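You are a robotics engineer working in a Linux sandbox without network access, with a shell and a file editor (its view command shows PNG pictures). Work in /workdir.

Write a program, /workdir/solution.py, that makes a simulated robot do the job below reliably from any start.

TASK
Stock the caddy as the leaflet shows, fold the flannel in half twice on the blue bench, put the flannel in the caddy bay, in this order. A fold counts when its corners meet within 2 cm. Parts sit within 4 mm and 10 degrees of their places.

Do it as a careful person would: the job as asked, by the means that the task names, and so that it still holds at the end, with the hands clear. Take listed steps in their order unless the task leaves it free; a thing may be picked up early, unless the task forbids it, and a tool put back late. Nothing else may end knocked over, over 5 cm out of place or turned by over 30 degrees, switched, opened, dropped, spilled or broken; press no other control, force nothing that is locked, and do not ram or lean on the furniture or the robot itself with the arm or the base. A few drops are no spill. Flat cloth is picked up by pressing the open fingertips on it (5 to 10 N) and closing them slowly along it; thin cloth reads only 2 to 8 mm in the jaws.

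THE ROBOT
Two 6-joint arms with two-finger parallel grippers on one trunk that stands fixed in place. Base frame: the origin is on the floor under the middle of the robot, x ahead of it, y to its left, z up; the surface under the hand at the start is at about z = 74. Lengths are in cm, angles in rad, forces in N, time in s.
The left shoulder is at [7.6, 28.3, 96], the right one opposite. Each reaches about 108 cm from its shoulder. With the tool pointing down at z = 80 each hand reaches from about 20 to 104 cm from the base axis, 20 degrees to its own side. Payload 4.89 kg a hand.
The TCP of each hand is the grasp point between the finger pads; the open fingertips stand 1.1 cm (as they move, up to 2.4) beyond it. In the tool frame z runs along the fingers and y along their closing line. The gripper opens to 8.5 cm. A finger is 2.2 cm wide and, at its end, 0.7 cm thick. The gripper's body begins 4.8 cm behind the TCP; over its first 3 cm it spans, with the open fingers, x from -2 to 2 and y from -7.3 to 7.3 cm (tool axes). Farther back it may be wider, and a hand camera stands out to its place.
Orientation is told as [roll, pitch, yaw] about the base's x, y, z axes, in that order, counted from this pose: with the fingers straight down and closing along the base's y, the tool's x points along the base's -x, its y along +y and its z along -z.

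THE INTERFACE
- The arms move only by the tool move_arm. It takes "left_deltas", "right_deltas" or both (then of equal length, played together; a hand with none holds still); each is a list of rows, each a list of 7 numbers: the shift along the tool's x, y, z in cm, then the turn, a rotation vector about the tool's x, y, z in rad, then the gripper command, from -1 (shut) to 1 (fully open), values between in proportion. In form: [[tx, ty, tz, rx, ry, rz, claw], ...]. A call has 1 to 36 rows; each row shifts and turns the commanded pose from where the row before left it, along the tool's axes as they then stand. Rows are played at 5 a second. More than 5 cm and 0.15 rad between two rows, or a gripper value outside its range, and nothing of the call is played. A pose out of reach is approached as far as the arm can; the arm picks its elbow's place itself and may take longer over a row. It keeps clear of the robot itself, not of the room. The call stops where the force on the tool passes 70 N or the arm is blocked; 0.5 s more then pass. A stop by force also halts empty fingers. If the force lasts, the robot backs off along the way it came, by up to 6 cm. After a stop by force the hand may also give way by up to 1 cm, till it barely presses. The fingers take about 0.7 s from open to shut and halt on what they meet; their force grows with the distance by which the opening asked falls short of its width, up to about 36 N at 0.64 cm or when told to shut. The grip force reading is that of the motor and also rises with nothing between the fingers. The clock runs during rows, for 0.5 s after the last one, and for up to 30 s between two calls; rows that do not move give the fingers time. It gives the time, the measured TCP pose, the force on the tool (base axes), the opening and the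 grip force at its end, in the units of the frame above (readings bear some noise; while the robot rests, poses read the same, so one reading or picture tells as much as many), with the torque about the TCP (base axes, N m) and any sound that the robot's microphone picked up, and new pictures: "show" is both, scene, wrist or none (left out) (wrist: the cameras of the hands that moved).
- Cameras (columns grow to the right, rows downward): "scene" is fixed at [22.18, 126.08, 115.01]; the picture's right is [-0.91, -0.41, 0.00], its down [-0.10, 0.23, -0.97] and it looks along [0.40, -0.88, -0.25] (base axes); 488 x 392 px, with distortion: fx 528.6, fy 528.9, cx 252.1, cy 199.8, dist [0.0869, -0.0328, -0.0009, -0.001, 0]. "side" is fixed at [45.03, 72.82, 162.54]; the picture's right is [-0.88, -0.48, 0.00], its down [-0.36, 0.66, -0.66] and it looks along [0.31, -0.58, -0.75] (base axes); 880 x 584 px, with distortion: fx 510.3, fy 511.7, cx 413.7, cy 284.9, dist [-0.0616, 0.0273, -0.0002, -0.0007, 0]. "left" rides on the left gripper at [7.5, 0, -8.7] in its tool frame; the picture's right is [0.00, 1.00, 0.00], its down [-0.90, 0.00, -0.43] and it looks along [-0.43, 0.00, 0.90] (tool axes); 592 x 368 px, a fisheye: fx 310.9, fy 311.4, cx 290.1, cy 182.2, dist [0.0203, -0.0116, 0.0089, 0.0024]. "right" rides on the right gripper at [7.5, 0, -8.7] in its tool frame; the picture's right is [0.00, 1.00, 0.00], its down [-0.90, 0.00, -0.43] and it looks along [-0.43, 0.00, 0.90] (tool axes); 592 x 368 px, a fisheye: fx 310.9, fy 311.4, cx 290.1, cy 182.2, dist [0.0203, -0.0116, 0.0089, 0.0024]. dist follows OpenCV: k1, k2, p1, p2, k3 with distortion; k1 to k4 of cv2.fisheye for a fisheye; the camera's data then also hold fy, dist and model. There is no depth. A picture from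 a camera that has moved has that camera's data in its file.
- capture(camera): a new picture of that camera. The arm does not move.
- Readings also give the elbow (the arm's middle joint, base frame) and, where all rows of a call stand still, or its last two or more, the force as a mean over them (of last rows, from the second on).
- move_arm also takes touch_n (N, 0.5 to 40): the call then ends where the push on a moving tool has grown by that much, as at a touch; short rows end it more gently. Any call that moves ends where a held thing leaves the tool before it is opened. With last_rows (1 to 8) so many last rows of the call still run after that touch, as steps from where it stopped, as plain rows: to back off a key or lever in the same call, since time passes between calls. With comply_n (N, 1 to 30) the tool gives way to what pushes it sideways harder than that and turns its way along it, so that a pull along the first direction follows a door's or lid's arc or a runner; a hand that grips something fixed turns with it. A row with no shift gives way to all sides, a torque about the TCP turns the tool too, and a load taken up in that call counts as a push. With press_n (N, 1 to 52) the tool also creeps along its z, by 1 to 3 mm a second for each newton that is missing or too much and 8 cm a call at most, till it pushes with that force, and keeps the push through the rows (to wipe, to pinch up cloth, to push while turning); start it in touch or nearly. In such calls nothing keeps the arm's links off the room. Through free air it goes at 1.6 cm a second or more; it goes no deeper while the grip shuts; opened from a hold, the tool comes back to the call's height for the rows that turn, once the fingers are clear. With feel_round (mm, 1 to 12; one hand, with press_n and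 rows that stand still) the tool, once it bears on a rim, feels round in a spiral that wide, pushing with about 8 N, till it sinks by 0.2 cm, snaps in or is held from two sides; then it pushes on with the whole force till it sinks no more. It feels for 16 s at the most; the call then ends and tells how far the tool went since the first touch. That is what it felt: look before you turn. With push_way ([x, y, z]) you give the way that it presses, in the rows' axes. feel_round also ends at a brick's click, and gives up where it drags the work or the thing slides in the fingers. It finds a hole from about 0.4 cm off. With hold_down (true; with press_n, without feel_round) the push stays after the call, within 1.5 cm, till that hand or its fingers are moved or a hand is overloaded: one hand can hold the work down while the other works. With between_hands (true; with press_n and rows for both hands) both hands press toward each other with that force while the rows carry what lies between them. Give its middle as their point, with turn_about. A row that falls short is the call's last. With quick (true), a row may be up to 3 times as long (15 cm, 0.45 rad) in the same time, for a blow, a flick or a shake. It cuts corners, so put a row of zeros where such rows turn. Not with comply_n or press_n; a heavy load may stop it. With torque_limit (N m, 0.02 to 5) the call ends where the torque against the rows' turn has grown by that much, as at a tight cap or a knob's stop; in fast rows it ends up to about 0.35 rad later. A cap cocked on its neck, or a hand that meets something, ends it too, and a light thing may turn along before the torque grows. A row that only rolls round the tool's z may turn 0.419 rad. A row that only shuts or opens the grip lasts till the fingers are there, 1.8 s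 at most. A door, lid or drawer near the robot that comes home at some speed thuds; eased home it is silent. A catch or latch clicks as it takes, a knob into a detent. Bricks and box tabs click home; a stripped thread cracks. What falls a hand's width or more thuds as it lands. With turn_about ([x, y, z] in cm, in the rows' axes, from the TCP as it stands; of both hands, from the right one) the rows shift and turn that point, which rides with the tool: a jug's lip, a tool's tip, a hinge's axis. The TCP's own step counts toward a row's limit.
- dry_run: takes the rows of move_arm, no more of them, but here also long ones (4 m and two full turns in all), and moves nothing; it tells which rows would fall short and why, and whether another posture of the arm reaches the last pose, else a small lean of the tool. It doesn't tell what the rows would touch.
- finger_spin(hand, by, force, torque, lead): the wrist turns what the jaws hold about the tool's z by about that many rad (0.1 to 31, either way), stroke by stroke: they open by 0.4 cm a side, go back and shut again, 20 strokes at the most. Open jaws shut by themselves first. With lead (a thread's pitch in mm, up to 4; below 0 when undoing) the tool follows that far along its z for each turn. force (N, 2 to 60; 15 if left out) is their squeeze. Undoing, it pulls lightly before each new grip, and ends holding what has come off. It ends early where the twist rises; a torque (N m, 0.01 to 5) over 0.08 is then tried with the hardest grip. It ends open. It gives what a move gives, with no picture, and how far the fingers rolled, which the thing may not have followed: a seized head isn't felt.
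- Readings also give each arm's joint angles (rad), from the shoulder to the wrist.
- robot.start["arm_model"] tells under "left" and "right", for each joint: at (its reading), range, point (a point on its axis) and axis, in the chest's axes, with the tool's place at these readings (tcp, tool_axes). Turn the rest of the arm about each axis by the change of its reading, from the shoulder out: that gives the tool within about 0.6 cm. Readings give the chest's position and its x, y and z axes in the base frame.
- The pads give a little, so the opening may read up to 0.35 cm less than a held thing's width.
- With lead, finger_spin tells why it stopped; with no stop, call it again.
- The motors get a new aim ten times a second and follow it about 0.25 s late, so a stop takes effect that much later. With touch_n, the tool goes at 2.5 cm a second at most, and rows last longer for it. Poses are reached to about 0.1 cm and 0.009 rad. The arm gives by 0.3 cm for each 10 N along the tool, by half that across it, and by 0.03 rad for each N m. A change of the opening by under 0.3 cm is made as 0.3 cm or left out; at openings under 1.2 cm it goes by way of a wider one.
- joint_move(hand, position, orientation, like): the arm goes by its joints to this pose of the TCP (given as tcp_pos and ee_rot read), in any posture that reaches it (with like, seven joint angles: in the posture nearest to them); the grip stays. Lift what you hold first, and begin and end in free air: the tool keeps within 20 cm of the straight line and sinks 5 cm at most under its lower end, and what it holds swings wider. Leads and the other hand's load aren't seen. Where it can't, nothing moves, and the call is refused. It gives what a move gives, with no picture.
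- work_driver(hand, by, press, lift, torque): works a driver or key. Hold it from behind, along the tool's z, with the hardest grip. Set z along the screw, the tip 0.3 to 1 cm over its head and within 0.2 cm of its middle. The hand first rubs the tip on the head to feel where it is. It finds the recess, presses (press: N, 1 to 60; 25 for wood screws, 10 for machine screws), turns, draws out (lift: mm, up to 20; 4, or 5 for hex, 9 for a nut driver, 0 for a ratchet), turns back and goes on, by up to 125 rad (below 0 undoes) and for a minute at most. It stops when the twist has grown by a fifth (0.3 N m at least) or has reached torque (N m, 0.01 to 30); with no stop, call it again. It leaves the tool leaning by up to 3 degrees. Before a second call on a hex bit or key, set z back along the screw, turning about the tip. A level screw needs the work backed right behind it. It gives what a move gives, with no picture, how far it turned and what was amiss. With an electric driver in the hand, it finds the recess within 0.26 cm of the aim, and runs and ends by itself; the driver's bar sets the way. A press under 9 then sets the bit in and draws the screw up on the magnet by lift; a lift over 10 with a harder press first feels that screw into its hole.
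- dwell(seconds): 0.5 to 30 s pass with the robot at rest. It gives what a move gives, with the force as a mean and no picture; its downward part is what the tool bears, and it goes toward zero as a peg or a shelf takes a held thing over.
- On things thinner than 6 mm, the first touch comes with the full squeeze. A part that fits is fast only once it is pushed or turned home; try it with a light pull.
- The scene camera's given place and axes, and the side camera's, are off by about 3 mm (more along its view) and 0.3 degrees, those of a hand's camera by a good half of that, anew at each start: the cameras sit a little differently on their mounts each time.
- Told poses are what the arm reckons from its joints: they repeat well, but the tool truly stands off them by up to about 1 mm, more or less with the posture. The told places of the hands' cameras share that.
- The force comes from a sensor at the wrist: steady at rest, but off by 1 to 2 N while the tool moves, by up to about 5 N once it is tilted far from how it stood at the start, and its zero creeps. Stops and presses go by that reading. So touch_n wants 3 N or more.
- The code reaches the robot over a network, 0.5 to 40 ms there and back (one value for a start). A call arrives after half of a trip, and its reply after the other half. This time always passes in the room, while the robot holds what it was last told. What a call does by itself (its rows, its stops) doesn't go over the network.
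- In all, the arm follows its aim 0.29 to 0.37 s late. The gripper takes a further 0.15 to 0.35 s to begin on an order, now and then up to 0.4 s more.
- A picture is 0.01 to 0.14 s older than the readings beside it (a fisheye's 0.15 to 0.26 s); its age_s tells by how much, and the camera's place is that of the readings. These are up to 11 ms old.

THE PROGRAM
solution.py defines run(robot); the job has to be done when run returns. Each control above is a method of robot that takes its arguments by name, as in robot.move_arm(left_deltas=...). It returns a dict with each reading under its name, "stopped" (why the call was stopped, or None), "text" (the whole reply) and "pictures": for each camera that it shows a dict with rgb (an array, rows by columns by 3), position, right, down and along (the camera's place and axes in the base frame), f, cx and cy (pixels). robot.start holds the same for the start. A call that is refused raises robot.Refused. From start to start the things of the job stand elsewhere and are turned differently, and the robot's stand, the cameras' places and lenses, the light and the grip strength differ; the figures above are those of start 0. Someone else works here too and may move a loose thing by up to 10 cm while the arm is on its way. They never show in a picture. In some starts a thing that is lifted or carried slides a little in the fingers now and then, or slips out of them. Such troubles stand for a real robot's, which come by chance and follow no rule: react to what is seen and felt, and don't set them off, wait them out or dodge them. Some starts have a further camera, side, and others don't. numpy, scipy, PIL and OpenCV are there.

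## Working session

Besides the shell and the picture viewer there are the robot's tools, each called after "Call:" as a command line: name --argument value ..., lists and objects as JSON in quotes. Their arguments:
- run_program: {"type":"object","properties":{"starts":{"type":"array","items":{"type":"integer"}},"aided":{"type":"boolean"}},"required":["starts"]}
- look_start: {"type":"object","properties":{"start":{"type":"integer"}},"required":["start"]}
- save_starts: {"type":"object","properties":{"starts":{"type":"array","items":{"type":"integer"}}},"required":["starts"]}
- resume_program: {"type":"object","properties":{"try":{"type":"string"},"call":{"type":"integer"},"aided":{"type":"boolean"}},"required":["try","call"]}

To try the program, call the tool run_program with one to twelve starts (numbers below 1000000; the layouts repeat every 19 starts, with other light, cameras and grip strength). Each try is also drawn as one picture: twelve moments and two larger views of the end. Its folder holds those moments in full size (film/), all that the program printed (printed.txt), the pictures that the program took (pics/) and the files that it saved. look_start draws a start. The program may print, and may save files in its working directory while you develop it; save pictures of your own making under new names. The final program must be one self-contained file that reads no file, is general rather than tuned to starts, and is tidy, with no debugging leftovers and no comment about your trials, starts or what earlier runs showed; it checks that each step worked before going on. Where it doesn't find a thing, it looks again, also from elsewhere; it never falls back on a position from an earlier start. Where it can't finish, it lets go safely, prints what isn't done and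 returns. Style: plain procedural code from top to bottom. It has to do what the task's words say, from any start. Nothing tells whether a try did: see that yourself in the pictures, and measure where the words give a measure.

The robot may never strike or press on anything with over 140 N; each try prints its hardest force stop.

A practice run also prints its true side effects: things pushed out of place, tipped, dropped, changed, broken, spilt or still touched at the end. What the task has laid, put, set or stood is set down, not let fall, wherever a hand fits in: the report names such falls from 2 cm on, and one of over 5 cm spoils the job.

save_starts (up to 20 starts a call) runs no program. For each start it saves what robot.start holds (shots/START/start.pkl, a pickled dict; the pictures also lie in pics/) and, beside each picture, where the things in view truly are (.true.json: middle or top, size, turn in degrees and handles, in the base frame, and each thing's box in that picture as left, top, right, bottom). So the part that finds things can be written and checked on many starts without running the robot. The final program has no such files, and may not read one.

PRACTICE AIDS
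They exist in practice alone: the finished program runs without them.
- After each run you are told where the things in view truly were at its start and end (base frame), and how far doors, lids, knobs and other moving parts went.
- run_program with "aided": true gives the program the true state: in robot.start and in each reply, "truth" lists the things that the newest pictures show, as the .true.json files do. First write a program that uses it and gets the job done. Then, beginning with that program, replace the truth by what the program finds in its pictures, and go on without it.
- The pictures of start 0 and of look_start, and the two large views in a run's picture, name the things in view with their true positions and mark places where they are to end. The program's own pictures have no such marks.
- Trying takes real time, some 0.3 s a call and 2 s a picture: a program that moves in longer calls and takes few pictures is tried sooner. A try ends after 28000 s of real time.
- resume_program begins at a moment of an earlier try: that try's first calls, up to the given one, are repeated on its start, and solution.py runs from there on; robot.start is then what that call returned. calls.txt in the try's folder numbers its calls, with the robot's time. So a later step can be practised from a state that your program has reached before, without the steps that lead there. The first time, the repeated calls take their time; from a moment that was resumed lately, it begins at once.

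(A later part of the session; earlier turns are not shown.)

```bash
cd /workdir; cat src/h_fold.py src/i_main.py dev/m2.py dev/e27.py build.py
```

```text
# ---------------------------------------------------------------- folding the flannel

TUCK = NIP - LIP
FLIP_INSETS = (2.0, 2.8)


def fit_box(points):
    """The rectangle that the outline follows: its middle, the way of its sides that lie nearest to y, its sizes across and along that."""
    (x, y), _, degrees = cv2.minAreaRect(points.astype(np.float32))
    along = heading(math.pi / 2 + wrap(math.radians(degrees), math.pi / 2))
    frame = np.array([-across(along), along])
    local = (points - [x, y]) @ frame.T
    half = np.abs(local).max(0)
    sides = np.array([[np.median(local[(sign * local[:, axis] > half[axis] / 2) & (np.abs(local[:, 1 - axis]) < 0.7 * half[1 - axis]), axis])
                       for sign in (-1, 1)] for axis in (0, 1)])
    return np.array([x, y]) + sides.mean(1) @ frame, along, sides[:, 1] - sides[:, 0]


def sides_of(middle, along, sizes):
    """For each side of a rectangle: its middle, the way inward, the rectangle's length that way and the side's width."""
    return [(middle - sign * sizes[axis] / 2 * way, sign * way, sizes[axis], sizes[1 - axis])
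            for axis, way in enumerate((-across(along), along)) for sign in (1, -1)]


def check_fold(length, width):
    """Looks whether the flannel lies as a neat rectangle of this size, and gives that."""
    points, _ = overview()
    middle, along, sizes = fit_box(points)
    corners = middle + box_points(*[(-side / 2, side / 2) for side in sizes], (0,))[:, :2] @ np.array([-across(along), along])
    gaps = [np.linalg.norm(points - corner, axis=1).min() for corner in corners]
    log("BOX", middle, along, sizes, np.array(gaps), "wanted", length, width)  #DEV
    if (np.abs(np.sort(sizes) - sorted((length, width))).max() > 1.8 or max(gaps) > 2.5) and not state.get("lenient"):
        raise Trouble("the fold is not neat")
    return middle, along, sizes


def find_end(hands, xy, angle, width):
    """Looks for the end of the half that lies on the bench, near this guess. Gives its middle, the angle inward and its width."""
    outlines = [flannel_outline([look(hand)]) for hand in hands]
    points, real, inward = map(np.concatenate, zip(*[(*outline, inward_ways(outline[0])) for outline in outlines]))
    for slack in (7.0, 2.0, 0.8):
        way, side = heading(angle), across(heading(angle))
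        depth, aside = (points - xy) @ way, (points - xy) @ side
        end = real & (inward @ way > 0.92) & (np.abs(depth) < slack) & (np.abs(aside) < width / 2 + slack / 2)
        if end.sum() * STRIDE < width / 4:
            raise Trouble("the flannel's lower half does not lie straight")
        offset, slope = least_squares(lambda line: line[0] + line[1] * aside[end] - depth[end], [np.median(depth[end]), 0.0],
                                      loss="soft_l1", f_scale=0.15).x
        flanks = [real & (sign * inward @ side < -0.92) & (np.abs(depth - offset - slope * aside - 3.5) < 2.5)
                  & (np.abs(aside - sign * width / 2) < 5.0) for sign in (-1, 1)]
        shifts = [np.median(aside[flank] + slope * (depth[flank] - offset - slope * aside[flank])) - sign * width / 2
                  for flank, sign in zip(flanks, (-1, 1)) if flank.sum() > 15]
        if not shifts:
            raise Trouble("the flannel's lower half does not lie straight")
        xy = xy + np.mean(shifts) * side + (offset + slope * np.mean(shifts)) * way
        angle -= math.atan(slope)
        width += shifts[-1] - shifts[0]
    corners = [xy + sign * width / 2 * across(heading(angle)) for sign in (-1, 1)]
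    gaps = [np.linalg.norm(points - corner, axis=1).min() for corner in corners]
    log("END", xy, round(angle, 3), "width", round(width, 2), "n", end.sum(), len(shifts), "corners", *corners, "gaps", np.array(gaps))  #DEV
    return xy, angle, width, max(gaps)


def flip_stages(end, angle, length, tilt, *sweeps):
    """Stages on the arc that takes a side over to the far end, by the angle swept."""
    radius = (length - TUCK) / 2
    return [(end - radius * (1 + math.cos(sweep)) * heading(angle), 0.8 + max(0.85 * radius * math.sin(sweep), 0.5), angle,
             -tilt * max(0.0, (sweep - 1.2) / 1.94)) for sweep in sweeps]


def plan_flip(box, first_way):
    """The cheapest way for both hands to take a short side of the halved flannel over to the other: (cost, side, spots, poses, tilt)."""
    options = [(math.inf,)]
    for side in sides_of(*box):
        edge, inward, length, width = side
        crease = across(inward) * np.sign(across(inward) @ first_way)
        pair = [(edge - (width / 2 - FLIP_INSETS[0]) * crease, inward), (edge + (width / 2 - FLIP_INSETS[1]) * crease, inward)]
        cost, spots, poses = plan_pair(pair, layers=2) if length > width else (0.0, None, None)
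        if poses:
            angle = bearing(inward)
            hold = {hand: ((spots[hand][0] - edge) @ across(inward), yaw_and_lean(poses[hand][1])[0] - angle) for hand in HANDS}
            options += [(cost + 0.6 - tilt + 2.0 * strain(hold, flip_stages(edge + length * inward, angle, length, tilt, 1.6, math.pi)),
                         side, spots, poses, tilt) for tilt in (0.6, 0.3, 0.0)]
    return min(options, key=lambda option: option[0])


def halving_stages(end, angle, length, *runs_and_heights):
    """Stages for the held edge, in shares of the length that hangs from it."""
    return [(end + run * (length - TUCK) * heading(angle), height * (length - TUCK), angle, 0.0) for run, height in runs_and_heights]


def plan_halving(hold, angle, length, width):
    """Where the ends are to meet and the angle from there to the crease, so that the second fold finds room and reach too."""
    plans = []
    for slant in (-1.1, -0.9, -0.7, -0.5, -0.3, 0.0, 0.3, 0.5, 0.7, 0.9, 1.1):
        way = np.sign(hold["left"][0]) * heading(slant)
        new_angle = angle + wrap(bearing(way) - angle)
        reached = [(hand, run * way + aside * across(way)) for hand, (aside, _) in hold.items() for run in (0.0, 0.6 * length)]
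        reached += [(hand, (length / 2 - FLIP_INSETS[1] if SIDE[hand] * way[1] >= 0 else FLIP_INSETS[0]) * way + sign * width / 2 * across(way))
                    for hand in HANDS for sign in (-1, 1)]
        score, end = best_place(strip(way, (-1.5, length / 2 + 1.0), (width / 2 + 1.0,) * 2), strip(way, (-3.0, 0.6 * length), (width / 2,) * 2), reached)
        effort = strain(hold, halving_stages(end, new_angle, length, (-0.15, 1.1), (0.74, 0.33), (0.07, 0.03)))
        cost = 2.0 * effort + (plan_flip((end + length / 4 * way, across(way), (length / 2, width)), way)[0] if effort < math.inf else 0.0)
        log("plan", slant, end, round(score, 2), round(effort, 2), round(cost, 2))  #DEV
        plans.append((0.5 * score - cost, end, new_angle))
    score, end, new_angle = max(plans, key=lambda plan: plan[0])
    if score == -math.inf:
        raise Trouble("there is no place in reach to fold the flannel")
    return end, new_angle


def first_fold(insets, width):
    """Hangs the flannel by the edge that both hands hold, drags its lower half onto the bench and brings the held half back over it.

    Gives the rectangle that it then makes and the way from the ends to the crease.
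    """
    middle, angle, hold = pair_hold()
    length = SHORT_SIDE + LONG_SIDE - width
    end, new_angle = plan_halving(hold, angle, length, width)
    state["flannel"] = end + length / 4 * heading(new_angle)
    hang(hold, middle, angle, end - 4.5 * heading(new_angle), new_angle, LONG_SIDE - TUCK + 2.8)
    hold = {hand: (np.sign(aside) * (width / 2 - insets[hand] - 0.5), yaw) for hand, (aside, yaw) in hold.items()}
    swing(hold, halving_stages(end, new_angle, length, (-0.15, 1.1), (0.38, 0.6), (0.74, 0.33)), step=2.0)
    rel("laid", HANDS)  #DEV
    swing(hold, halving_stages(end, new_angle, length, (0.55, 0.39), (0.36, 0.36)), step=1.5, rest=2)
    rel("half", HANDS)  #DEV
    end, new_angle, seen_width, gap = find_end(HANDS, end, new_angle, width)
    width = min((SHORT_SIDE, LONG_SIDE), key=lambda side: abs(side - seen_width))
    if abs(seen_width - width) > 1.5 or gap > 1.5:
        raise Trouble("the flannel's lower half does not lie flat")
    hold = {hand: (np.sign(aside) * (seen_width / 2 - insets[hand]), yaw) for hand, (aside, yaw) in hold.items()}
    swing(hold, [(end + (TUCK - 0.4 + run) * heading(new_angle), height, new_angle, 0.0)
                 for run, height in ((3.2, 6.5), (0.4, 3.1), (-0.2, 1.6), (0.0, 0.8))], step=1.0)
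    rel("down", HANDS); [look(h) for h in HANDS]  #DEV
    release(*HANDS)
    return check_fold((SHORT_SIDE + LONG_SIDE - width) / 2, width), heading(new_angle)


def second_fold(box, first_way):
    """Takes both layers of a short side and lays them over on the other short side.

    Gives the rectangle that the flannel then makes, and the place of its four corners.
    """
    cost, *plan = plan_flip(box, first_way)
    if cost == math.inf:
        raise Trouble("the halved flannel is out of reach")
    (edge, inward, length, width), spots, poses, tilt = plan
    log("flip", round(cost, 2), edge, tilt)  #DEV
    take(spots, poses)
    rel("pinched", HANDS); [look(h) for h in HANDS]  #DEV
    angle, end = bearing(inward), edge + length * inward
    hold = hold_of(HANDS, edge, angle)
    swing(hold, flip_stages(end, angle, length, tilt, 0.35, 0.8, 1.2, 1.6), step=1.5, rest=2)
    rel("top", HANDS)  #DEV
    end, back, _, _ = find_end(HANDS, end, angle + math.pi, width)
    angle += wrap(back - math.pi - angle)
    swing(hold, flip_stages(end, angle, length, tilt, 2.0, 2.4, 2.75, 3.0, math.pi), step=1.2)
    rel("down", HANDS); [look(h) for h in HANDS]  #DEV
    release(*HANDS)
    [look(h) for h in HANDS]  #DEV
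    crease = across(heading(angle)) * np.sign(across(heading(angle)) @ first_way)
    return check_fold(length / 2, width), end - width / 2 * crease


def put_in_bay(box, way, corner, nip=5.0, press=6.0, inset=3.8):
    """Takes all layers of the folded flannel beside their open corner, and lays it square in the middle of the bay."""
    park("left")
    edge, inward, length, width = max(sides_of(*box), key=lambda side: side[1] @ way)
    spot = edge + np.sign((corner - edge) @ across(inward)) * (width / 2 - inset) * across(inward)
    spots = {"right": (spot, inward)}
    take(spots, plan_pinch(spots, {"right": 0.0}, nip, 4)[1], nip, press)
    look("right"); rel("pinched", spots)  #DEV
    trail = box[0] - spot - (nip - LIP) * inward
    angle, reach = bearing(trail), np.linalg.norm(trail)
    free = reach + (length * abs(unit(trail) @ inward) + width * abs(unit(trail) @ across(inward))) / 2
    hold = hold_of(spots, tip_of("right")[:2], angle)
    turns = [wrap(state["caddy"][2] + quarter * math.pi / 2 - bearing(inward)) + lap * 2 * math.pi for quarter in range(4) for lap in (-1, 0, 1)]
    new_angle = angle + min((turn for turn in turns if abs(yaw_of("right") + turn - 0.1) < 2.5),
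                            key=lambda turn: heading(angle + turn) @ [0.3, 1.0] + 0.1 * abs(turn))
    way = heading(new_angle)
    end = from_caddy(state["caddy"], BAY_MIDDLE)[:2] - reach * way
    log("bay", end, way, free, reach)  #DEV
    start = tip_of("right")[:2]
    swing(hold, [(start + 2.0 * heading(angle), 6.0, angle, 0.0)], step=1.0, rest=2)
    look("right"); rel("raised", spots)  #DEV
    hang(hold, start + 2.0 * heading(angle), angle, end + (free + 1.0) * way, new_angle, free + 6.0, 0.3)
    swing(hold, [(end + run * way, height, new_angle, tilt) for run, height, tilt in (
        (free + 1.0, free + 2.5, 0.3), (0.55 * free + 1.0, 0.55 * free + 1.0, 0.3), (2.0, 3.2, 0.3), (0.0, 1.8, 0.2))], step=1.2)
    look("right"); rel("laid", spots)  #DEV
    release("right")
    view_from_above("right", from_caddy(state["caddy"], BAY_MIDDLE)[:2], 22.0)
    ft("END")  #DEV


# ---------------------------------------------------------------- the job

def fold_flannel():
    """Spreads the flannel until a whole edge shows and folds it from there, anew after each mishap."""
    widest, stale = 0.0, 0
    for _ in range(state.get("rounds", 14)):
        try:
            points, real = overview()
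            keep("round")  #DEV
            share = cv2.contourArea(points.astype(np.float32)) / (SHORT_SIDE * LONG_SIDE)
            stale = 0 if share > widest + 0.06 else stale + 1
            widest = max(widest, share)
            choice = choose_edge(points, real) if share > 0.35 and stale < 3 else None
            log("ROUND", _, "share", round(share, 2), "stale", stale, choice and (round(choice[0]["span"], 1), choice[0]["whole"], choice[0]["insets"]))  #DEV
            if choice is None:
                widest = 0.0
                open_out(points, real)
                continue
            edge, spots, poses = choice
            take(spots, poses)
            if not edge["whole"]:
                lay_out()
                continue
            insets = {hand: edge["insets"][spots[hand] is edge["spots"][1]] for hand in HANDS}
            width = min((SHORT_SIDE, LONG_SIDE), key=lambda side: abs(edge["span"] + sum(insets.values()) + 0.5 - side))
            box, way = first_fold(insets, width)
            state["box"] = box, way; keep("fold1")  #DEV
            widest = 0.0
            box, corner = second_fold(box, way)
            state["box"] = box, way, corner; keep("fold2")  #DEV
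            return box, way, corner
        except Trouble as trouble:
            log("TROUBLE", trouble); ft("trouble", True)  #DEV
            lower_flannel()
    raise Trouble("the flannel is not folded")
import os, random, re, traceback
def run(robot):
    global pick_part
    begin(robot)
    S = int(re.search(r"start(\d+)", os.getcwd()).group(1)) if re.search(r"start(\d+)", os.getcwd()) else int(abs(place_of("left")[0]) * 100)
    log("cwd", os.getcwd(), S)
    rnd = random.Random(S); real_pick = pick_part; done = set()
    def dropping(hand, part, grip):
        held = real_pick(hand, part, grip)
        if part["name"] not in done and grip["next"] is None:
            done.add(part["name"]); xy = free_spot()
            move(hand, at_height(xy, place_of(hand)[2]), tool_axes(rnd.uniform(-1, 1), rnd.uniform(0.3, 0.8) * heading(rnd.uniform(-1.5, 1.5))))
            move(hand, width=OPEN, rest=5); log("DROPPED", part["name"]); check_held(hand, held)
        return held
    if S % 2: pick_part = dropping
    try:
        stock_caddy()
    except Trouble as t:
        log("STOCKFAIL", t)
    state["rounds"] = 7 if S % 2 == 0 else 5
    try:
        find_flannel()
        box, way, corner = fold_flannel()
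        log("FOLDED"); ft("folded")
        view_from_above("right", box[0], 14.0)
    except Trouble as t:
        log("END", t); ft("trouble", True)
    except Exception:
        log("CRASH", traceback.format_exc())
def run(robot):
    restore(robot, "014_start0/s0309.pkl"); state["lenient"] = True; state["rounds"] = 1
    try:
        box, way, corner = fold_flannel()
        view_from_above("right", box[0], 14.0)
    except Trouble as t:
        log("END", t); ft("trouble", True); look("right"); look("left")
import sys,glob
def build(extra=None,final=False):
    t=''.join(open(f).read() for f in sorted(glob.glob('/workdir/src/*.py')))
    if extra: t+='\n\n'+open(extra).read()
    if final: t=''.join(l for l in t.splitlines(True) if '#DEV' not in l)
    return t
if __name__=='__main__':
    a=sys.argv[1] if len(sys.argv)>1 else None
    t=build(None if a in(None,'final') else a,a=='final'); compile(t,'solution.py','exec'); open('/workdir/solution.py','w').write(t)
```

```bash
cd /workdir; cat src/b_caddy.py src/d_stock.py
```

```text
# ---------------------------------------------------------------- finding the caddy

# The caddy's own frame: x from the pockets toward the bay, origin in its middle.
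CADDY_SIZE = np.array([30.5, 22.5])
DECK = 2.3
BAY_MIDDLE = np.array([3.8, 0.0])
POCKETS = {"jar": ((-11.52, 7.77), (4.6,)), "brush": ((-9.71, -1.1), (2.84, 9.3)),
           "eraser": ((-13.51, -1.1), (2.25, 5.03)),
           "white dauber": ((-13.41, -8.57), (1.72,)), "red dauber": ((-9.61, -8.57), (1.72,))}


def from_caddy(caddy, points):
    """Base-frame places of points on the deck; caddy is (x, y, yaw, deck height)."""
    points = np.asarray(points, float)
    xy = caddy[:2] + points[..., :1] * heading(caddy[2]) + points[..., 1:2] * across(heading(caddy[2]))
    return np.concatenate([xy, np.full(xy.shape[:-1] + (1,), caddy[3])], -1)


def caddy_clouds():
    """Convex point sets that cover the caddy and what stands in its pockets."""
    boxes = (box_points((-15.3, 15.3), (-11.3, 11.3), (-DECK, 0.7)), box_points((-14.7, -8.3), (-9.8, 10.0), (0.0, 3.9)))
    return [from_caddy(state["caddy"], box[:, :2]) + box[:, 2:] * UP for box in boxes]


def rim_points(names):
    """Points on the pockets' rims, with the direction from the pocket onto the deck."""
    points, normals = [], []
    for name in names:
        middle, size = POCKETS[name]
        if len(size) == 1:
            for angle in np.linspace(0, 2 * math.pi, int(12 + 8 * size[0]), endpoint=False):
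                normals.append(heading(angle))
                points.append(middle + heading(angle) * size[0] / 2)
            continue
        for normal in np.array([[1, 0], [-1, 0], [0, 1], [0, -1]]):
            half = abs(across(normal) @ size) / 2 - 0.3
            for offset in np.linspace(-half, half, int(4 + 4 * half)):
                normals.append(normal)
                points.append(middle + normal * size / 2 + across(normal) * offset)
    return np.array(points), np.array(normals, float)


def rim_sightings(view, caddy, names, span):
    """Where the picture steps from dark pocket to light deck, within `span` of each rim point."""
    points, normals = rim_points(names)
    offsets = np.arange(-span - 0.1, span + 0.11, 0.02)
    pixels = project(view, from_caddy(caddy, points[:, None] + normals[:, None] * offsets[:, None]))
    profile = sample(view["colour"][..., 0], pixels)
    slope = ndimage.gaussian_filter1d(profile, 2.5, axis=1, order=1, mode="nearest")[:, 5:-5] / 0.02
    best = slope.argmax(1)
    rows = np.arange(len(best))
    warmth = sample(view["red"] - view["blue"], pixels[rows, np.minimum(best + 17, len(offsets) - 1)])
    visible = sample(view["seen"], pixels).min(1) > 0.5
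    good = visible & (slope[rows, best] > 0.8) & (best > 0) & (best < slope.shape[1] - 1) & (abs(warmth - 1.0) < 0.45)
    return points[good], normals[good], pixels[rows, best + 5][good]


def fit_caddy(views, caddy, names, calibrate=False, spans=(0.7, 0.35, 0.25)):
    """Fits the caddy to its pockets' rims, and with `calibrate` the right camera's mount and the deck height too.

    Gives the caddy, the mount and how many rim points a picture agrees on.
    """
    mount = state["mount"]["right"]

    def unpack(values):
        return (values[:4], values[4:]) if calibrate else (np.r_[values, caddy[3]], mount)

    def misfit(values):
        pose, trial = unpack(values)
        turn = np.array([heading(pose[2]), across(heading(pose[2]))]).T
        errors = [(((on_level(mounted(view, trial), pixels, pose[3])[:, :2] - pose[:2]) @ turn - points) * normals).sum(1)
                  for view, (points, normals, pixels) in zip(views, sightings)]
        prior = np.r_[trial[:3] / 0.2, trial[3:] / 0.003, (pose[3] - BENCH_Z - DECK) / 0.05] * 0.12
        return np.concatenate(errors + [prior])

    agreeing = 0
    for span in spans:
        sightings = [rim_sightings(mounted(view, mount), caddy, names, span) for view in views]
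        start = np.r_[caddy, mount] if calibrate else caddy[:3]
        fit = least_squares(misfit, start, loss="cauchy", f_scale=span / 4, x_scale="jac")
        caddy, mount = unpack(fit.x)
        agreeing = (np.abs(fit.fun[:-7]) < 0.08).sum() / len(views)
    return caddy, mount, agreeing


def spot_caddy(views):
    """Rough pose of the caddy from its outline and its pockets, or None."""
    evidence = 0
    for view in views:
        wood = (abs(view["red"] - 0.53) < 0.13) & (abs(view["blue"] + 0.55) < 0.17)
        evidence = evidence + to_map(view, (2.0 * wood - 1) * view["seen"], BENCH_Z + DECK)
    evidence = np.pad(np.clip(evidence, -1, 1).astype(np.float32), 88)[::2, ::2]
    grid = 2 * CELL * np.stack(np.mgrid[-44:45, -44:45], -1)
    best = (0.45, None)
    for yaw in np.radians(np.arange(-180, 180, 3)):
        local = grid @ np.array([heading(yaw), across(heading(yaw))]).T
        beyond = (np.abs(local) - CADDY_SIZE / 2).max(-1)
        template = np.where(beyond < 0, 1.0, np.where(beyond < 2, -1.0, 0.0))
        for middle, size in POCKETS.values():
            gap = np.abs(local - middle)
            template[np.hypot(*gap.T).T < size[0] / 2 if len(size) == 1 else (gap < np.array(size) / 2).all(-1)] = -3.0
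        score = cv2.matchTemplate(evidence, template.astype(np.float32), cv2.TM_CCORR) / np.abs(template).sum()
        if score.max() > best[0]:
            cell = np.array(np.unravel_index(score.argmax(), score.shape))
            best = (score.max(), np.r_[MAP_ORIGIN + 2 * CELL * cell, yaw, BENCH_Z + DECK])
    return best[1]


# ---------------------------------------------------------------- looking round

def survey():
    """Pictures of the whole bench from both hands. Keeps the maps of its top and of its bare part."""
    views = []
    for x, y, z in ((56.0, 27.0, 126.0), (72.0, 21.0, 120.0)):
        travel({hand: route(hand, *camera_pose([x, y * SIDE[hand], z]), BENCH_Z + 16, OPEN) for hand in HANDS}, step=4.8, rest=1)
        views += [look(hand) for hand in HANDS]
    state["bare"] = bare_bench(views)
    state["top"] = filled_hull(largest(state["bare"]))
    if state["top"].sum() * CELL ** 2 < 2000:
        raise Trouble("the blue bench is not in sight")
    return views


def view_from_above(hand, xy, distance, yaw=None):
    """A picture with the fingers pointing at this place on the bench from that far."""
    away = outward(hand, xy)
    for lean in (0.0, 0.15, 0.3, 0.45, 0.6, 0.75):
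        axes = tool_axes(bearing(away) if yaw is None else yaw, lean * away)
        position = at_height(xy, BENCH_Z) - distance * axes[:, 2]
        if spare_reach(hand, position, axes) > 1:
            travel({hand: route(hand, position, axes, min(position[2], BENCH_Z + 16), OPEN)}, step=4.8, rest=1)
            return look(hand)
    raise Trouble("a place on the bench is out of reach")


def hand_for(xy, swap):
    """The right hand where it reaches well, since it serves the caddy; with `swap` the other one, if it reaches."""
    spare = {hand: spare_reach(hand, at_height(xy, BENCH_Z + 14), tool_axes()) for hand in HANDS}
    hand = "right" if spare["right"] > min(2.0, spare["left"]) and xy[1] < 25.0 else "left"
    return OTHER[hand] if swap and spare[OTHER[hand]] > 0 and SIDE[hand] * xy[1] < 30.0 else hand


def measure_caddy(views, empty):
    """Finds the caddy by its empty pockets. While all are empty, they also calibrate the right camera."""
    caddy = spot_caddy(views)
    if caddy is None:
        raise Trouble("the caddy is not in sight")
    park("left")
    close = []
    for turn, height in ((-1.3, 9.0), (0.0, 19.0), (0.0, 9.0), (1.55, 9.0)):
        yaw = wrap(caddy[2] + turn)
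        position = from_caddy(caddy, (-11.5, 0.0)) + at_height(2.5 * heading(yaw), height)
        if spare_reach("right", position, tool_axes(yaw)) > 0:
            travel({"right": route("right", position, tool_axes(yaw), position[2], OPEN)}, step=4.8, rest=3)
            close.append(look("right"))
    if not close:
        raise Trouble("the caddy is out of reach")
    caddy = fit_caddy(close, caddy, empty, spans=(1.0, 0.6))[0]
    caddy, mount, agreeing = fit_caddy(close, caddy, empty, calibrate=len(empty) == len(POCKETS))
    log("caddy", caddy, mount * [1, 1, 1, 57, 57, 57], agreeing, state["T"].get("caddy bay"))  #DEV
    if agreeing < 0.25 * len(rim_points(empty)[0]):
        raise Trouble("the caddy's pockets are not clear in the pictures")
    state["caddy"], state["mount"]["right"] = caddy, mount
    note_things(state["bare"])


def caddy_map(margin):
    local = (MAP_XY - state["caddy"][:2]) @ np.array([heading(state["caddy"][2]), across(heading(state["caddy"][2]))]).T
    return (np.abs(local) < CADDY_SIZE / 2 + margin).all(-1)


def part_on_bench(view, name):
    return spot_part(view, name, (state["inside"] > -2.0) & ~caddy_map(-1.0))


def spot_parts(views, names):
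    """Notes where the pictures show these parts on the bench."""
    for name in names:
        found = [part for part in (part_on_bench(view, name) for view in views) if part]
        state["spotted"][name] = [part["middle"][:2] for part in sorted(found, key=lambda part: -part["match"])]
        log("spotted", name, [(p["middle"], round(p["match"], 2)) for p in found])  #DEV


def find_part(name, swap):
    """Looks closely at the part where it was last seen, else seeks it anew. Gives the hand, the part and the picture."""
    for _ in range(3):
        for _ in range(8):
            if not state["spotted"][name]:
                break
            xy = state["spotted"][name].pop(0)
            hand = hand_for(xy, swap)
            park(OTHER[hand])
            view = view_from_above(hand, xy, 16.0)
            part = part_on_bench(view, name)
            log("close", name, part and (part["middle"], round(part["match"], 2), part["rest"][2]))  #DEV
            if part and part["match"] > 0.4:
                state["spotted"][name] = [part["middle"][:2]]
                if np.linalg.norm(part["middle"][:2] - xy) < 3:
                    return hand, part, view
        spot_parts(survey(), [name])
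        note_things(state["bare"])
    raise Trouble(f"the {name} is not in sight")


# ---------------------------------------------------------------- handling the parts

# How far below the top the fingertips take an upright part, and the widths that the jaws meet along its x, y and z.
GRIPS = {"jar": (2.0, (4.4, 4.4, None)), "brush": (1.1, (None, 2.4, 3.8)), "eraser": (1.2, (4.8, 2.0, None)),
         "white dauber": (2.0, (2.4, 2.4, None)), "red dauber": (2.0, (2.4, 2.4, None))}
CARRY = 8.0
TALLEST = 6.5
POCKET_DEPTH = 1.85


def clearance(view, part, points):
    """The least room round these points, from what the picture shows besides the part and the bench."""
    key = ("room", part["name"])
    if key not in view:
        pixels = np.stack(np.mgrid[:view["rgb"].shape[0], :view["rgb"].shape[1]][::-1], -1)
        beyond = map_value(depth_inside(state["top"]), on_level(view, pixels, BENCH_Z)) < 0.7
        free = view["bench"] | beyond | ~view["seen"] | hull_mask(view, clouds_of(part["name"], part["middle"], part["axes"]), 5)
        free = cv2.morphologyEx(free.astype(np.uint8), cv2.MORPH_CLOSE, disc(2)) > 0
        view[key] = ndimage.distance_transform_edt(free) - ndimage.distance_transform_edt(~free)
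    room = sample(view[key], project(view, points), 50.0)
    return (room * np.linalg.norm(points - view["position"], axis=1) / view["focal"][0]).min()


def turns_to_go(name, axes):
    """How many quarter turns in the jaws it takes to stand the part upright."""
    rise = abs(axes[2, 2]) if name == "eraser" else axes[2, 2]
    return 0 if rise > 0.9 else 2 if rise < -0.9 or (name == "brush" and abs(axes[2, 1]) > 0.9) else 1


def upright_grips(hand, part):
    """Ways to take an upright part from above: the tool's axes, the fingertips' place, the width, and how the part is to rest next."""
    depth, (lengthwise, crosswise, _) = GRIPS[part["name"]]
    tips = part["middle"] + UP * (half_height(part["name"], UPRIGHT) - depth)
    if part["name"] in ROUND:
        ways = [(yaw, crosswise, True) for yaw in np.radians(np.arange(-120, 121, 15))]
    else:
        ways = [(wrap(part["yaw"] + turn), crosswise, lengthwise is None) for turn in (0, math.pi)]
        ways += [(wrap(part["yaw"] + turn), lengthwise, True) for turn in (-math.pi / 2, math.pi / 2) if lengthwise]
    for yaw, width, fits in ways:
        along = heading(yaw) * np.sign(heading(yaw) @ outward(hand, tips))
        for lean, aside in itertools.product((0.0, 0.15, 0.3, 0.45), (0.0, -2.0, 2.0) if width < 3 and part["name"] not in ROUND else (0.0,)):
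            final = fits and hand == "right" and lean == aside == 0
            yield {"axes": tool_axes(yaw, lean * along), "tips": tips + at_height(aside * along, 0.0), "width": width,
                   "next": None if final else UPRIGHT, "merit": (1.2 if final else 0.5 * fits * (width < 3)) - 3 * lean - 0.3 * abs(aside)}


def lying_grips(hand, part):
    """Ways to take a fallen part: aslant, to give it a quarter turn toward upright, or from above, only to bring it into the open."""
    name, axes = part["name"], part["axes"]
    for index, width in enumerate(GRIPS[name][1]):
        for hinge in (axes[:, index], -axes[:, index]) if width and abs(axes[2, index]) < 0.05 else ():
            turned = spin(hinge * math.pi / 2) @ axes
            if turns_to_go(name, turned) >= turns_to_go(name, axes):
                continue
            top = np.cross(UP, hinge)
            if name in ROUND:
                point = part["middle"] + (axes[:, 2] if turned[2, 2] > 0.9 else UP) * (half_height(name, UPRIGHT) - 1.0)
            else:
                point = part["middle"] + UP * min(half_height(name, axes) - 1.1, 3.0) + top * min(half_height(name, turned) - 0.8, 3.0)
            ways = [(0.6, 1, True), (0.95, -1, True), *itertools.product((0.0, -0.2, 0.2, -0.4, 0.4), (1, -1), (False,))]
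            for slant, facing, turning in ways:
                tool = tool_axes(bearing(-facing * top), -slant * top[:2])
                depth = min(0.8, (point[2] - BENCH_Z - 0.25 - 1.1 * math.sin(abs(slant))) / math.cos(slant))
                crowding = overlap(arm_balls(hand, point - (2.2 - depth) * tool[:, 2], tool)[:-6], TALLEST) if turning else 0.0
                if depth > 0.2 * (name in ROUND):
                    yield {"axes": tool, "tips": point + depth * tool[:, 2], "width": width, "merit": 2.3 * turning - abs(slant) - 2 * crowding,
                           "next": (UPRIGHT if turned[2, 2] > 0.9 else turned) if turning else axes}


def choose_grip(hand, part, view):
    """The grip in reach that has the most merit and room for the fingers."""
    best = (-math.inf, None)
    for grip in (upright_grips if part["rest"] is UPRIGHT else lying_grips)(hand, part):
        axes, width = grip["axes"], grip["width"]
        position = grip["tips"] - axes[:, 2] * tip_length(width)
        if min(spare_reach(hand, position + UP * rise, axes) for rise in (0, CARRY)) < 0.3:
            continue
        for spare in (2.0, 1.2):
            half = (width + spare) / 2
            fingers = box_points((-1.1, 0, 1.1), (-half - 0.9, -half, half, half + 0.9), (2.3, 1.0))
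            room = min(clearance(view, part, position + fingers @ axes.T), 0.5)
            score = grip["merit"] + 3 * room + 0.2 * spare - 0.15 * abs(yaw_and_lean(axes)[0] - 0.2)
            if score > best[0]:
                best = (score, {**grip, "spare": spare})
    if best[1] is None:
        raise Trouble(f"the {part['name']} is out of reach")
    log("grip", round(best[0], 2), np.r_[yaw_and_lean(best[1]["axes"])], best[1]["tips"], best[1]["width"], best[1]["spare"], best[1]["next"] is None or best[1]["next"][2])  #DEV
    return best[1]


def pick_part(hand, part, grip):
    """Takes the part and lifts it. Gives how it sits in the hand."""
    name, axes, width, spare = part["name"], grip["axes"], grip["width"], grip["spare"]
    depth = part["middle"][2] + half_height(name, part["axes"]) - grip["tips"][2]
    above = grip["tips"] - axes[:, 2] * tip_length(width) + UP * (depth + 3.5)
    travel({hand: route(hand, above, axes, BENCH_Z + 14, OPEN)}, rest=2)
    seen = fit_resting(look(hand), name, part["rest"], part["middle"][:2], part["yaw"], rounds=3)
    log("pregrasp", name, seen["middle"], round(seen["yaw"], 3), round(seen["match"], 2), "first", part["middle"], round(part["yaw"], 3))  #DEV
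    if seen["match"] < 0.3 or np.linalg.norm(seen["middle"] - part["middle"]) > 1.0:
        raise Trouble(f"the {name} is not where it was")
    any_yaw = name in ROUND and abs(part["axes"][2, 2]) > 0.9
    turn = spin(UP * (0.0 if any_yaw else seen["yaw"] - part["yaw"]))
    axes = turn @ axes
    position = seen["middle"] + turn @ (grip["tips"] - part["middle"]) - axes[:, 2] * tip_length(width)
    move(hand, position + UP * (depth + 1.5), axes, width + spare, rest=1)
    if not move(hand, position, axes, step=0.5, touch_n=6.0):
        raise Trouble(f"the fingers met something beside the {name}")
    settle(hand, position, axes)
    play({hand: [(*state["pose"][hand], opened) for opened in (width + spare / 2, width + 0.1, width - 0.4, 0.0, 0.0)]})
    held = {"name": name, "width": opening(hand), "middle": axes.T @ (seen["middle"] - place_of(hand)) * [1, 0, 1],
            "axes": axes.T @ turn @ part["axes"]}
    if abs(opening(hand) - width + 0.1) > 0.5:
        move(hand, width=width + spare, rest=2)
        raise Trouble(f"the grip on the {name} failed")
    look(hand)  #DEV
    move(hand, position + UP * CARRY, step=2.5, rest=1)
    check_held(hand, held)
    log("held", held["width"], held["middle"])  #DEV
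    return held


def carrying_pose(held, foot, part_axes):
    """The tool's pose that rests the held part on the point `foot`, turned as given."""
    axes = part_axes @ held["axes"].T
    return foot + UP * half_height(held["name"], part_axes) - axes @ held["middle"], axes


def check_held(hand, held):
    if abs(opening(hand) - held["width"]) > 0.5:
        state["spotted"][held["name"]] = [place_of(hand)[:2]]
        raise Trouble(f"the {held['name']} slipped out of the fingers")


def let_go(hand, held, spare):
    position, axes = state["pose"][hand]
    play({hand: [(position, axes, held["width"] + share * spare) for share in (0.5, 1.0, 1.0)]})
    move(hand, position + UP * 4.0, step=1.2)


def free_spot():
    """A bare place on the bench that both hands reach."""
    room = np.minimum(np.minimum(state["room"], state["inside"]), 10.0)
    far = np.max([np.linalg.norm(MAP_XY - shoulder(hand)[:2], axis=-1) for hand in HANDS], 0)
    score = room - 0.05 * far - 5 * np.maximum(far - 87, 0)
    return MAP_XY[np.unravel_index(score.argmax(), score.shape)]


def set_down(hand, held, rest):
    """Rests the held part in the open, turned so that it is easy to take again."""
    name, xy, options = held["name"], free_spot(), []
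    for yaw in np.radians(np.arange(0, 360, 15)):
        part_axes = spin(yaw * UP) @ rest
        position, axes = carrying_pose(held, at_height(xy, BENCH_Z), part_axes)
        if min(spare_reach(hand, position + UP * rise, axes) for rise in (0, CARRY)) > 0.5:
            part = {"name": name, "middle": at_height(xy, BENCH_Z + half_height(name, rest)), "axes": part_axes}
            merits = [grip["merit"] for grip in lying_grips("right", part) if spare_reach("right", grip["tips"], grip["axes"]) > 3.0]
            options.append((max(merits, default=0.0) - 2 * overlap(arm_balls(hand, position, axes)[:-6], TALLEST)
                            - 0.2 * abs(yaw_and_lean(axes)[0] - yaw_of(hand)) - 0.2 * abs(yaw_and_lean(axes)[0]), position, axes))
    if not options:
        raise Trouble(f"there is no place in reach for the {name}")
    _, position, axes = max(options, key=lambda option: option[0])
    state["spotted"][name] = [xy]
    height = max(position[2] + CARRY, place_of(hand)[2])
    travel({hand: [(at_height(place_of(hand), height),), (at_height(position, height), axes), (position + UP * 1.5,)]}, step=3.0, rest=1)
    check_held(hand, held)
    look(hand)  #DEV
    move(hand, position - UP * 0.6, axes, step=0.25, touch_n=3.0)
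    log("set down at", xy, place_of(hand) - position, np.r_[yaw_and_lean(axes)], round(_, 2))  #DEV
    let_go(hand, held, 2.0)


def insert(held, empty):
    """Sets the held part into its pocket, feeling round for it where it does not sink in at once."""
    name, caddy = held["name"], state["caddy"]
    askew = bearing((DOWN @ held["axes"])[:, 0])
    turn = 0.0 if name in ROUND else wrap(math.pi / 2 - askew - 0.1, math.pi) + 0.1
    if abs(turn) > 1 and yaw_of("right") < caddy[2]:
        turn -= math.pi
    position, axes = carrying_pose(held, from_caddy(caddy, POCKETS[name][0]), spin((caddy[2] + turn + askew) * UP))
    watch = position + at_height(4.5 * heading(caddy[2] + turn), 5.5)
    travel({"right": [(at_height(watch, max(watch[2], place_of("right")[2])), axes), (watch,)]}, step=3.0, rest=3)
    check_held("right", held)
    view = look("right")
    view["seen"] &= ~hull_mask(view, clouds_of(name, place_of("right") + axes @ held["middle"], axes @ held["axes"]), 12)
    caddy, _, agreeing = fit_caddy([view], caddy, empty)
    log("caddy again", caddy - state["caddy"], agreeing)  #DEV
    if agreeing < 15:
        state["caddy lost"] = True
        raise Trouble("the caddy is not where it was")
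    foot = from_caddy(caddy, POCKETS[name][0])
    position, axes = carrying_pose(held, foot, spin((caddy[2] + turn + askew) * UP))
    travel({"right": [(position + UP * 5.5, axes), (position + UP * 1.2,)]}, step=2.0, rest=1)
    look("right")  #DEV
    offsets = [np.zeros(2)] + [radius * heading(caddy[2] + turn + sixth * math.pi / 3) for radius in (0.16, 0.32) for sixth in (0, 3, 1, -1, 2, -2)]
    start = 0.4
    for offset in offsets:
        aim = position + at_height(offset, 0.0)
        if not move("right", aim + UP * start, axes, step=0.4, touch_n=6.0):
            start = place_of("right")[2] - position[2] + 0.4
        settle("right", aim + UP * start, axes)
        check_held("right", held)
        move("right", aim - UP * 2.4, axes, step=0.2, touch_n=4.0)
        sunk = position[2] - place_of("right")[2]
        log("insert", name, offset, "sunk", round(sunk, 2))  #DEV
        check_held("right", held)
        if sunk > 1.3:
            let_go("right", held, 0.9)
            return foot
        if sunk > 0.6:
            break
        start = max(start, 0.4 - sunk)
        move("right", aim + UP * start, step=0.5)
    raise Trouble(f"the {name} does not go into its pocket")


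def press_home(name, foot):
    """Feels with the shut fingertips for the part's top, and presses it down where it stands proud."""
    top = foot + UP * (2 * half_height(name, UPRIGHT) - POCKET_DEPTH + tip_length(0.0))
    travel({"right": [(top + UP * 2.5, None, 0.0)]}, rest=3)
    for force in (4.0, 15.0):
        move("right", top - UP * 0.8, step=0.3, touch_n=force)
        proud = place_of("right")[2] - top[2]
        log("proud", name, round(proud, 2))  #DEV
        move("right", top + UP * 2.5, step=1.5)
        if proud < 0.2:
            break
    if abs(proud) > 0.3:
        raise Trouble(f"the {name} does not sit in its pocket")


def stock(name, empty):
    """Brings one part into its pocket, by way of the open bench where it has to be stood up or taken afresh."""
    failures = 0
    for _ in range(14):
        hand, held = "right", None
        try:
            if state.pop("caddy lost", False):
                measure_caddy(survey(), empty)
            hand, part, view = find_part(name, swap=failures % 2 == 1 and failures > 1)
            grip = choose_grip(hand, part, view)
            held = pick_part(hand, part, grip)
            if grip["next"] is None:
                press_home(name, insert(held, empty))
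                return
            set_down(hand, held, grip["next"])
            failures = 0
        except Trouble as trouble:
            log("TROUBLE", trouble); look(hand); state["robot"].capture(camera="scene"); state["calls"] += 1  #DEV
            failures += 1
            move(hand, at_height(place_of(hand), max(place_of(hand)[2], BENCH_Z + 14)), step=2.0)
            if held and state["asked"][hand] == 0 and abs(opening(hand) - held["width"]) < 0.5:
                set_down(hand, held, part["axes"])
            if failures > 5 or "sight" in str(trouble):
                raise
    raise Trouble(f"the {name} is not in the caddy")


def stock_caddy():
    views = survey()
    names = list(PARTS)
    measure_caddy(views, names)
    state["spotted"] = {}
    spot_parts(views, names)
    for index, name in enumerate(names):
        stock(name, names[index:])
```

```bash
cd /workdir; cat ov.py an.py g.sh lg.sh sv.py; python3 an.py 031; python3 ov.py 6 260 031; ls runs | tail -20
```

```text
from t6 import *
import re
# ov.py cols size RUN[:regex] : top views at the overviews of these runs
ims=[]
for a in sys.argv[3:]:
    d,*sel=a.split(':'); L=open(f'runs/{d}/log.txt').read().splitlines()
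    for i,l in enumerate(L):
        m=re.match(r'\[\d+\|(\d+)\|\d+\] (ROUND \d+|BOX)',l)
        if m and (not sel or re.search(sel[0],m.group(1)+' '+m.group(2))):
            n=int(m.group(1)); vs=[vpkl(f'runs/{d}/v{x:04d}.pkl') for x in (n-1,n)]
            im,P,pts,real=draw(vs,int(sys.argv[2]),None if 'BOX' in l else 24)
            if 'ROUND' in l:
                for k in L[i+1:i+40]:
                    if 'ROUND' in k or 'FT hang' in k: break
                    q=re.search(r'PINCH (\w+) \[\s*(\S+)\s+(\S+)\s*\].* w (\S+)',k)
                    if q: p=P([float(q.group(2)),float(q.group(3))]); cv2.circle(im,p,4,(255,0,255),-1); cv2.putText(im,q.group(4),(p[0]+4,p[1]+4),0,0.4,(255,255,255),1)
            cv2.putText(im,f"{d[-2:]}:{n} {m.group(2).replace('ROUND ','R')}",(2,12),0,0.45,(0,255,255),1); ims.append(im)
mont('v/a.png',ims,int(sys.argv[1]),1.0)
import sys,re,glob,numpy as np,itertools
np.set_printoptions(precision=1,suppress=True,linewidth=200)
for d in sorted(glob.glob('runs/'+sys.argv[1]+'*')):
    c=None;prev=None
    for l in open(d+'/log.txt'):
        n=re.match(r'\[\d+\|(\d+)',l); 
        m=re.search(r'FT (\w+) (\[\[.*?\]\]) open (\S+) top (\S+)',l)
        if m:
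            c=np.array(eval(m.group(2))); top=float(m.group(4))-74
            if m.group(1)=='down': prev=c
        if ' END [' in l: end=re.search(r'width (\S+)',l).group(1)+' '+l.split('gaps')[1].strip()
        if ' flip ' in l: print('     flip',l.split('flip')[1].strip())
        if ' BOX ' in l or 'FINAL' in l:
            def ds(c):
                D={p:np.linalg.norm(c[p[0]]-c[p[1]]) for p in itertools.combinations(range(4),2)}
                return np.array([v for v in D.values()])
            D=ds(c); two='wanted' in l and float(l.split()[-1])>25
            f=(lambda D: np.sort(D)[:2]) if two else (lambda D: D)
            print(d[-7:],n.group(1),'F1' if two else 'F2' if ' BOX ' in l else 'FINAL','down',f(ds(prev)),'after',f(D),'z',c[:,2]-74,'top %.1f'%top,'end',end)
g () 
{ 
    awk -F'|' -v a=$2 -v b=$3 '$2>=a && $2<=b' runs/031_start$1/log.txt | sed 's/stopped in row \([0-9]*\)[^:]*: \(.\{25\}\).*/STOP\1 \2/; s/err \[[^]]*\] [0-9.]* //; s/ M \[[^]]*\]//; s/  */ /g; s/np.float64//g; s/array//g; s/^\[[0-9]*|\([0-9]*\)|[0-9]*\]/\1/' | grep -v " look " | grep -E "${4:-.}" | cut -c1-${5:-170}
}
#!/bin/bash
# compact log: lg.sh rundir [regex]
sed 's/stopped in row \([0-9]*\).*/STOP\1/; s/err \[[^]]*\] [0-9.]* //; s/  */ /g; s/np.float64//g; s/array//g' $1/log.txt | grep -v " look " | grep -E "${2:-.}" | cut -c1-${3:-230}
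import sys,pickle,cv2,numpy as np,glob
from mont import mont
# sv.py cols scale RUN:n,n RUN:n ...   shows pictures by call number
ims=[]
for a in sys.argv[3:]:
    d,ns=a.split(':')
    for n in ns.split(','):
        p=pickle.load(open(f'runs/{d}/v{int(n):04d}.pkl','rb'))[0]
        i=cv2.convertScaleAbs(np.ascontiguousarray(np.asarray(p['rgb'])[:,:,::-1]),alpha=1.3); cv2.putText(i,d[-7:]+':'+n,(4,18),0,0.65,(0,255,255),2); ims.append(i)
mont('v/a.png',ims,int(sys.argv[1]),float(sys.argv[2]))
start20 309 F1 down [2.8 5. ] after [0.6 1.3] z [1.1 0.1 0.7 0.8] top 2.0 end 32.5 [1.08 0.35]
     flip 1.92 [ 64.56 -19.3 ] 0.3
start20 338 F2 down [ 1.2 17.   2.7 17.4  2.6 16.5] after [ 1.2 17.2  4.9 17.6  3.8 19.6] z [0.6 0.1 2.8 0.1] top 3.5 end 15.17 [0.07 0.02]
start21 234 F1 down [1.2 4.2] after [1.5 1.5] z [1.1 0.9 0.9 0.1] top 2.3 end 28.92 [0.64 0.28]
     flip 1.84 [ 65.12 -11.64] 0.0
start21 263 F2 down [3.4 3.1 1.6 1.6 2.2 1.6] after [7.2 5.6 3.3 1.7 4.4 3.1] z [0.5 0.6 0.1 1.5] top 4.1 end 15.42 [0.13 0.13]
start26 380 F1 down [2.4 4.2] after [1.5 3.4] z [0.1 0.1 1.8 0.3] top 3.7 end 28.11 [0.46 0.25]
     flip 1.64 [ 67.38 -16.26] 0.0
start26 409 F2 down [1.1 0.9 1.6 0.7 1.6 1.5] after [1.5 3.2 1.6 2.5 2.5 4.6] z [0.1 1.5 0.9 0.3] top 2.8 end 15.58 [0.41 0.31]
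start26 484 F1 down [1.1 1.9] after [1.3 1.8] z [1.3 1.  0.9 0.8] top 1.9 end 28.39 [0.16 1.32]
     flip 2.75 [78.09 19.15] 0.0
start26 513 F2 down [1.7 2.6 2.2 1.  2.4 2.9] after [2.8 3.3 2.2 0.8 2.9 3.4] z [0.1 2.5 3.2 0.2] top 3.2 end 16.57 [0.2  0.16]
start29 325 F1 down [2.2 2.7] after [0.6 1.4] z [0.5 0.5 0.1 0.1] top 2.1 end 33.08 [0.42 0.55]
     flip 2.31 [ 73.03 -16.91] 0.0
start29 354 F2 down [20.   1.1  1.7 20.2 20.6  1.7] after [21.9  2.8  4.  20.2 20.6  1.7] z [0.9 2.4 0.1 0.4] top 3.7 end 15.15 [0.08 0.28]
start30 426 F1 down [3.5 4.4] after [1.4 2.8] z [1.5 0.5 0.1 1.1] top 3.6 end 28.72 [0.07 0.21]
     flip 1.55 [59.62 -8.32] 0.0
start30 455 F2 down [13.  13.9 13.1  1.8  2.6  3. ] after [13.3 14.  14.   1.5  3.8  2.8] z [0.3 1.1 0.1 0.1] top 3.8 end 16.83 [0.28 0.33]
start31 401 F1 down [1.7 2.1] after [0.9 1. ] z [0.8 0.2 0.4 0.4] top 3.3 end 32.41 [0.23 0.43]
     flip 4.54 [77.46 15.3 ] 0.0
023_start0
024_start0
025_start0
026_start0
027_start0
028_start0
029_start0
030_start0
031_start20
031_start21
031_start22
031_start23
031_start24
031_start25
031_start26
031_start27
031_start28
031_start29
031_start30
031_start31Traceback (most recent call last):
  File "/workdir/ov.py", line 6, in <module>
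    d,*sel=a.split(':'); L=open(f'runs/{d}/log.txt').read().splitlines()
                           ~~~~^^^^^^^^^^^^^^^^^^^^^
FileNotFoundError: [Errno 2] No such file or directory: 'runs/031/log.txt'
```

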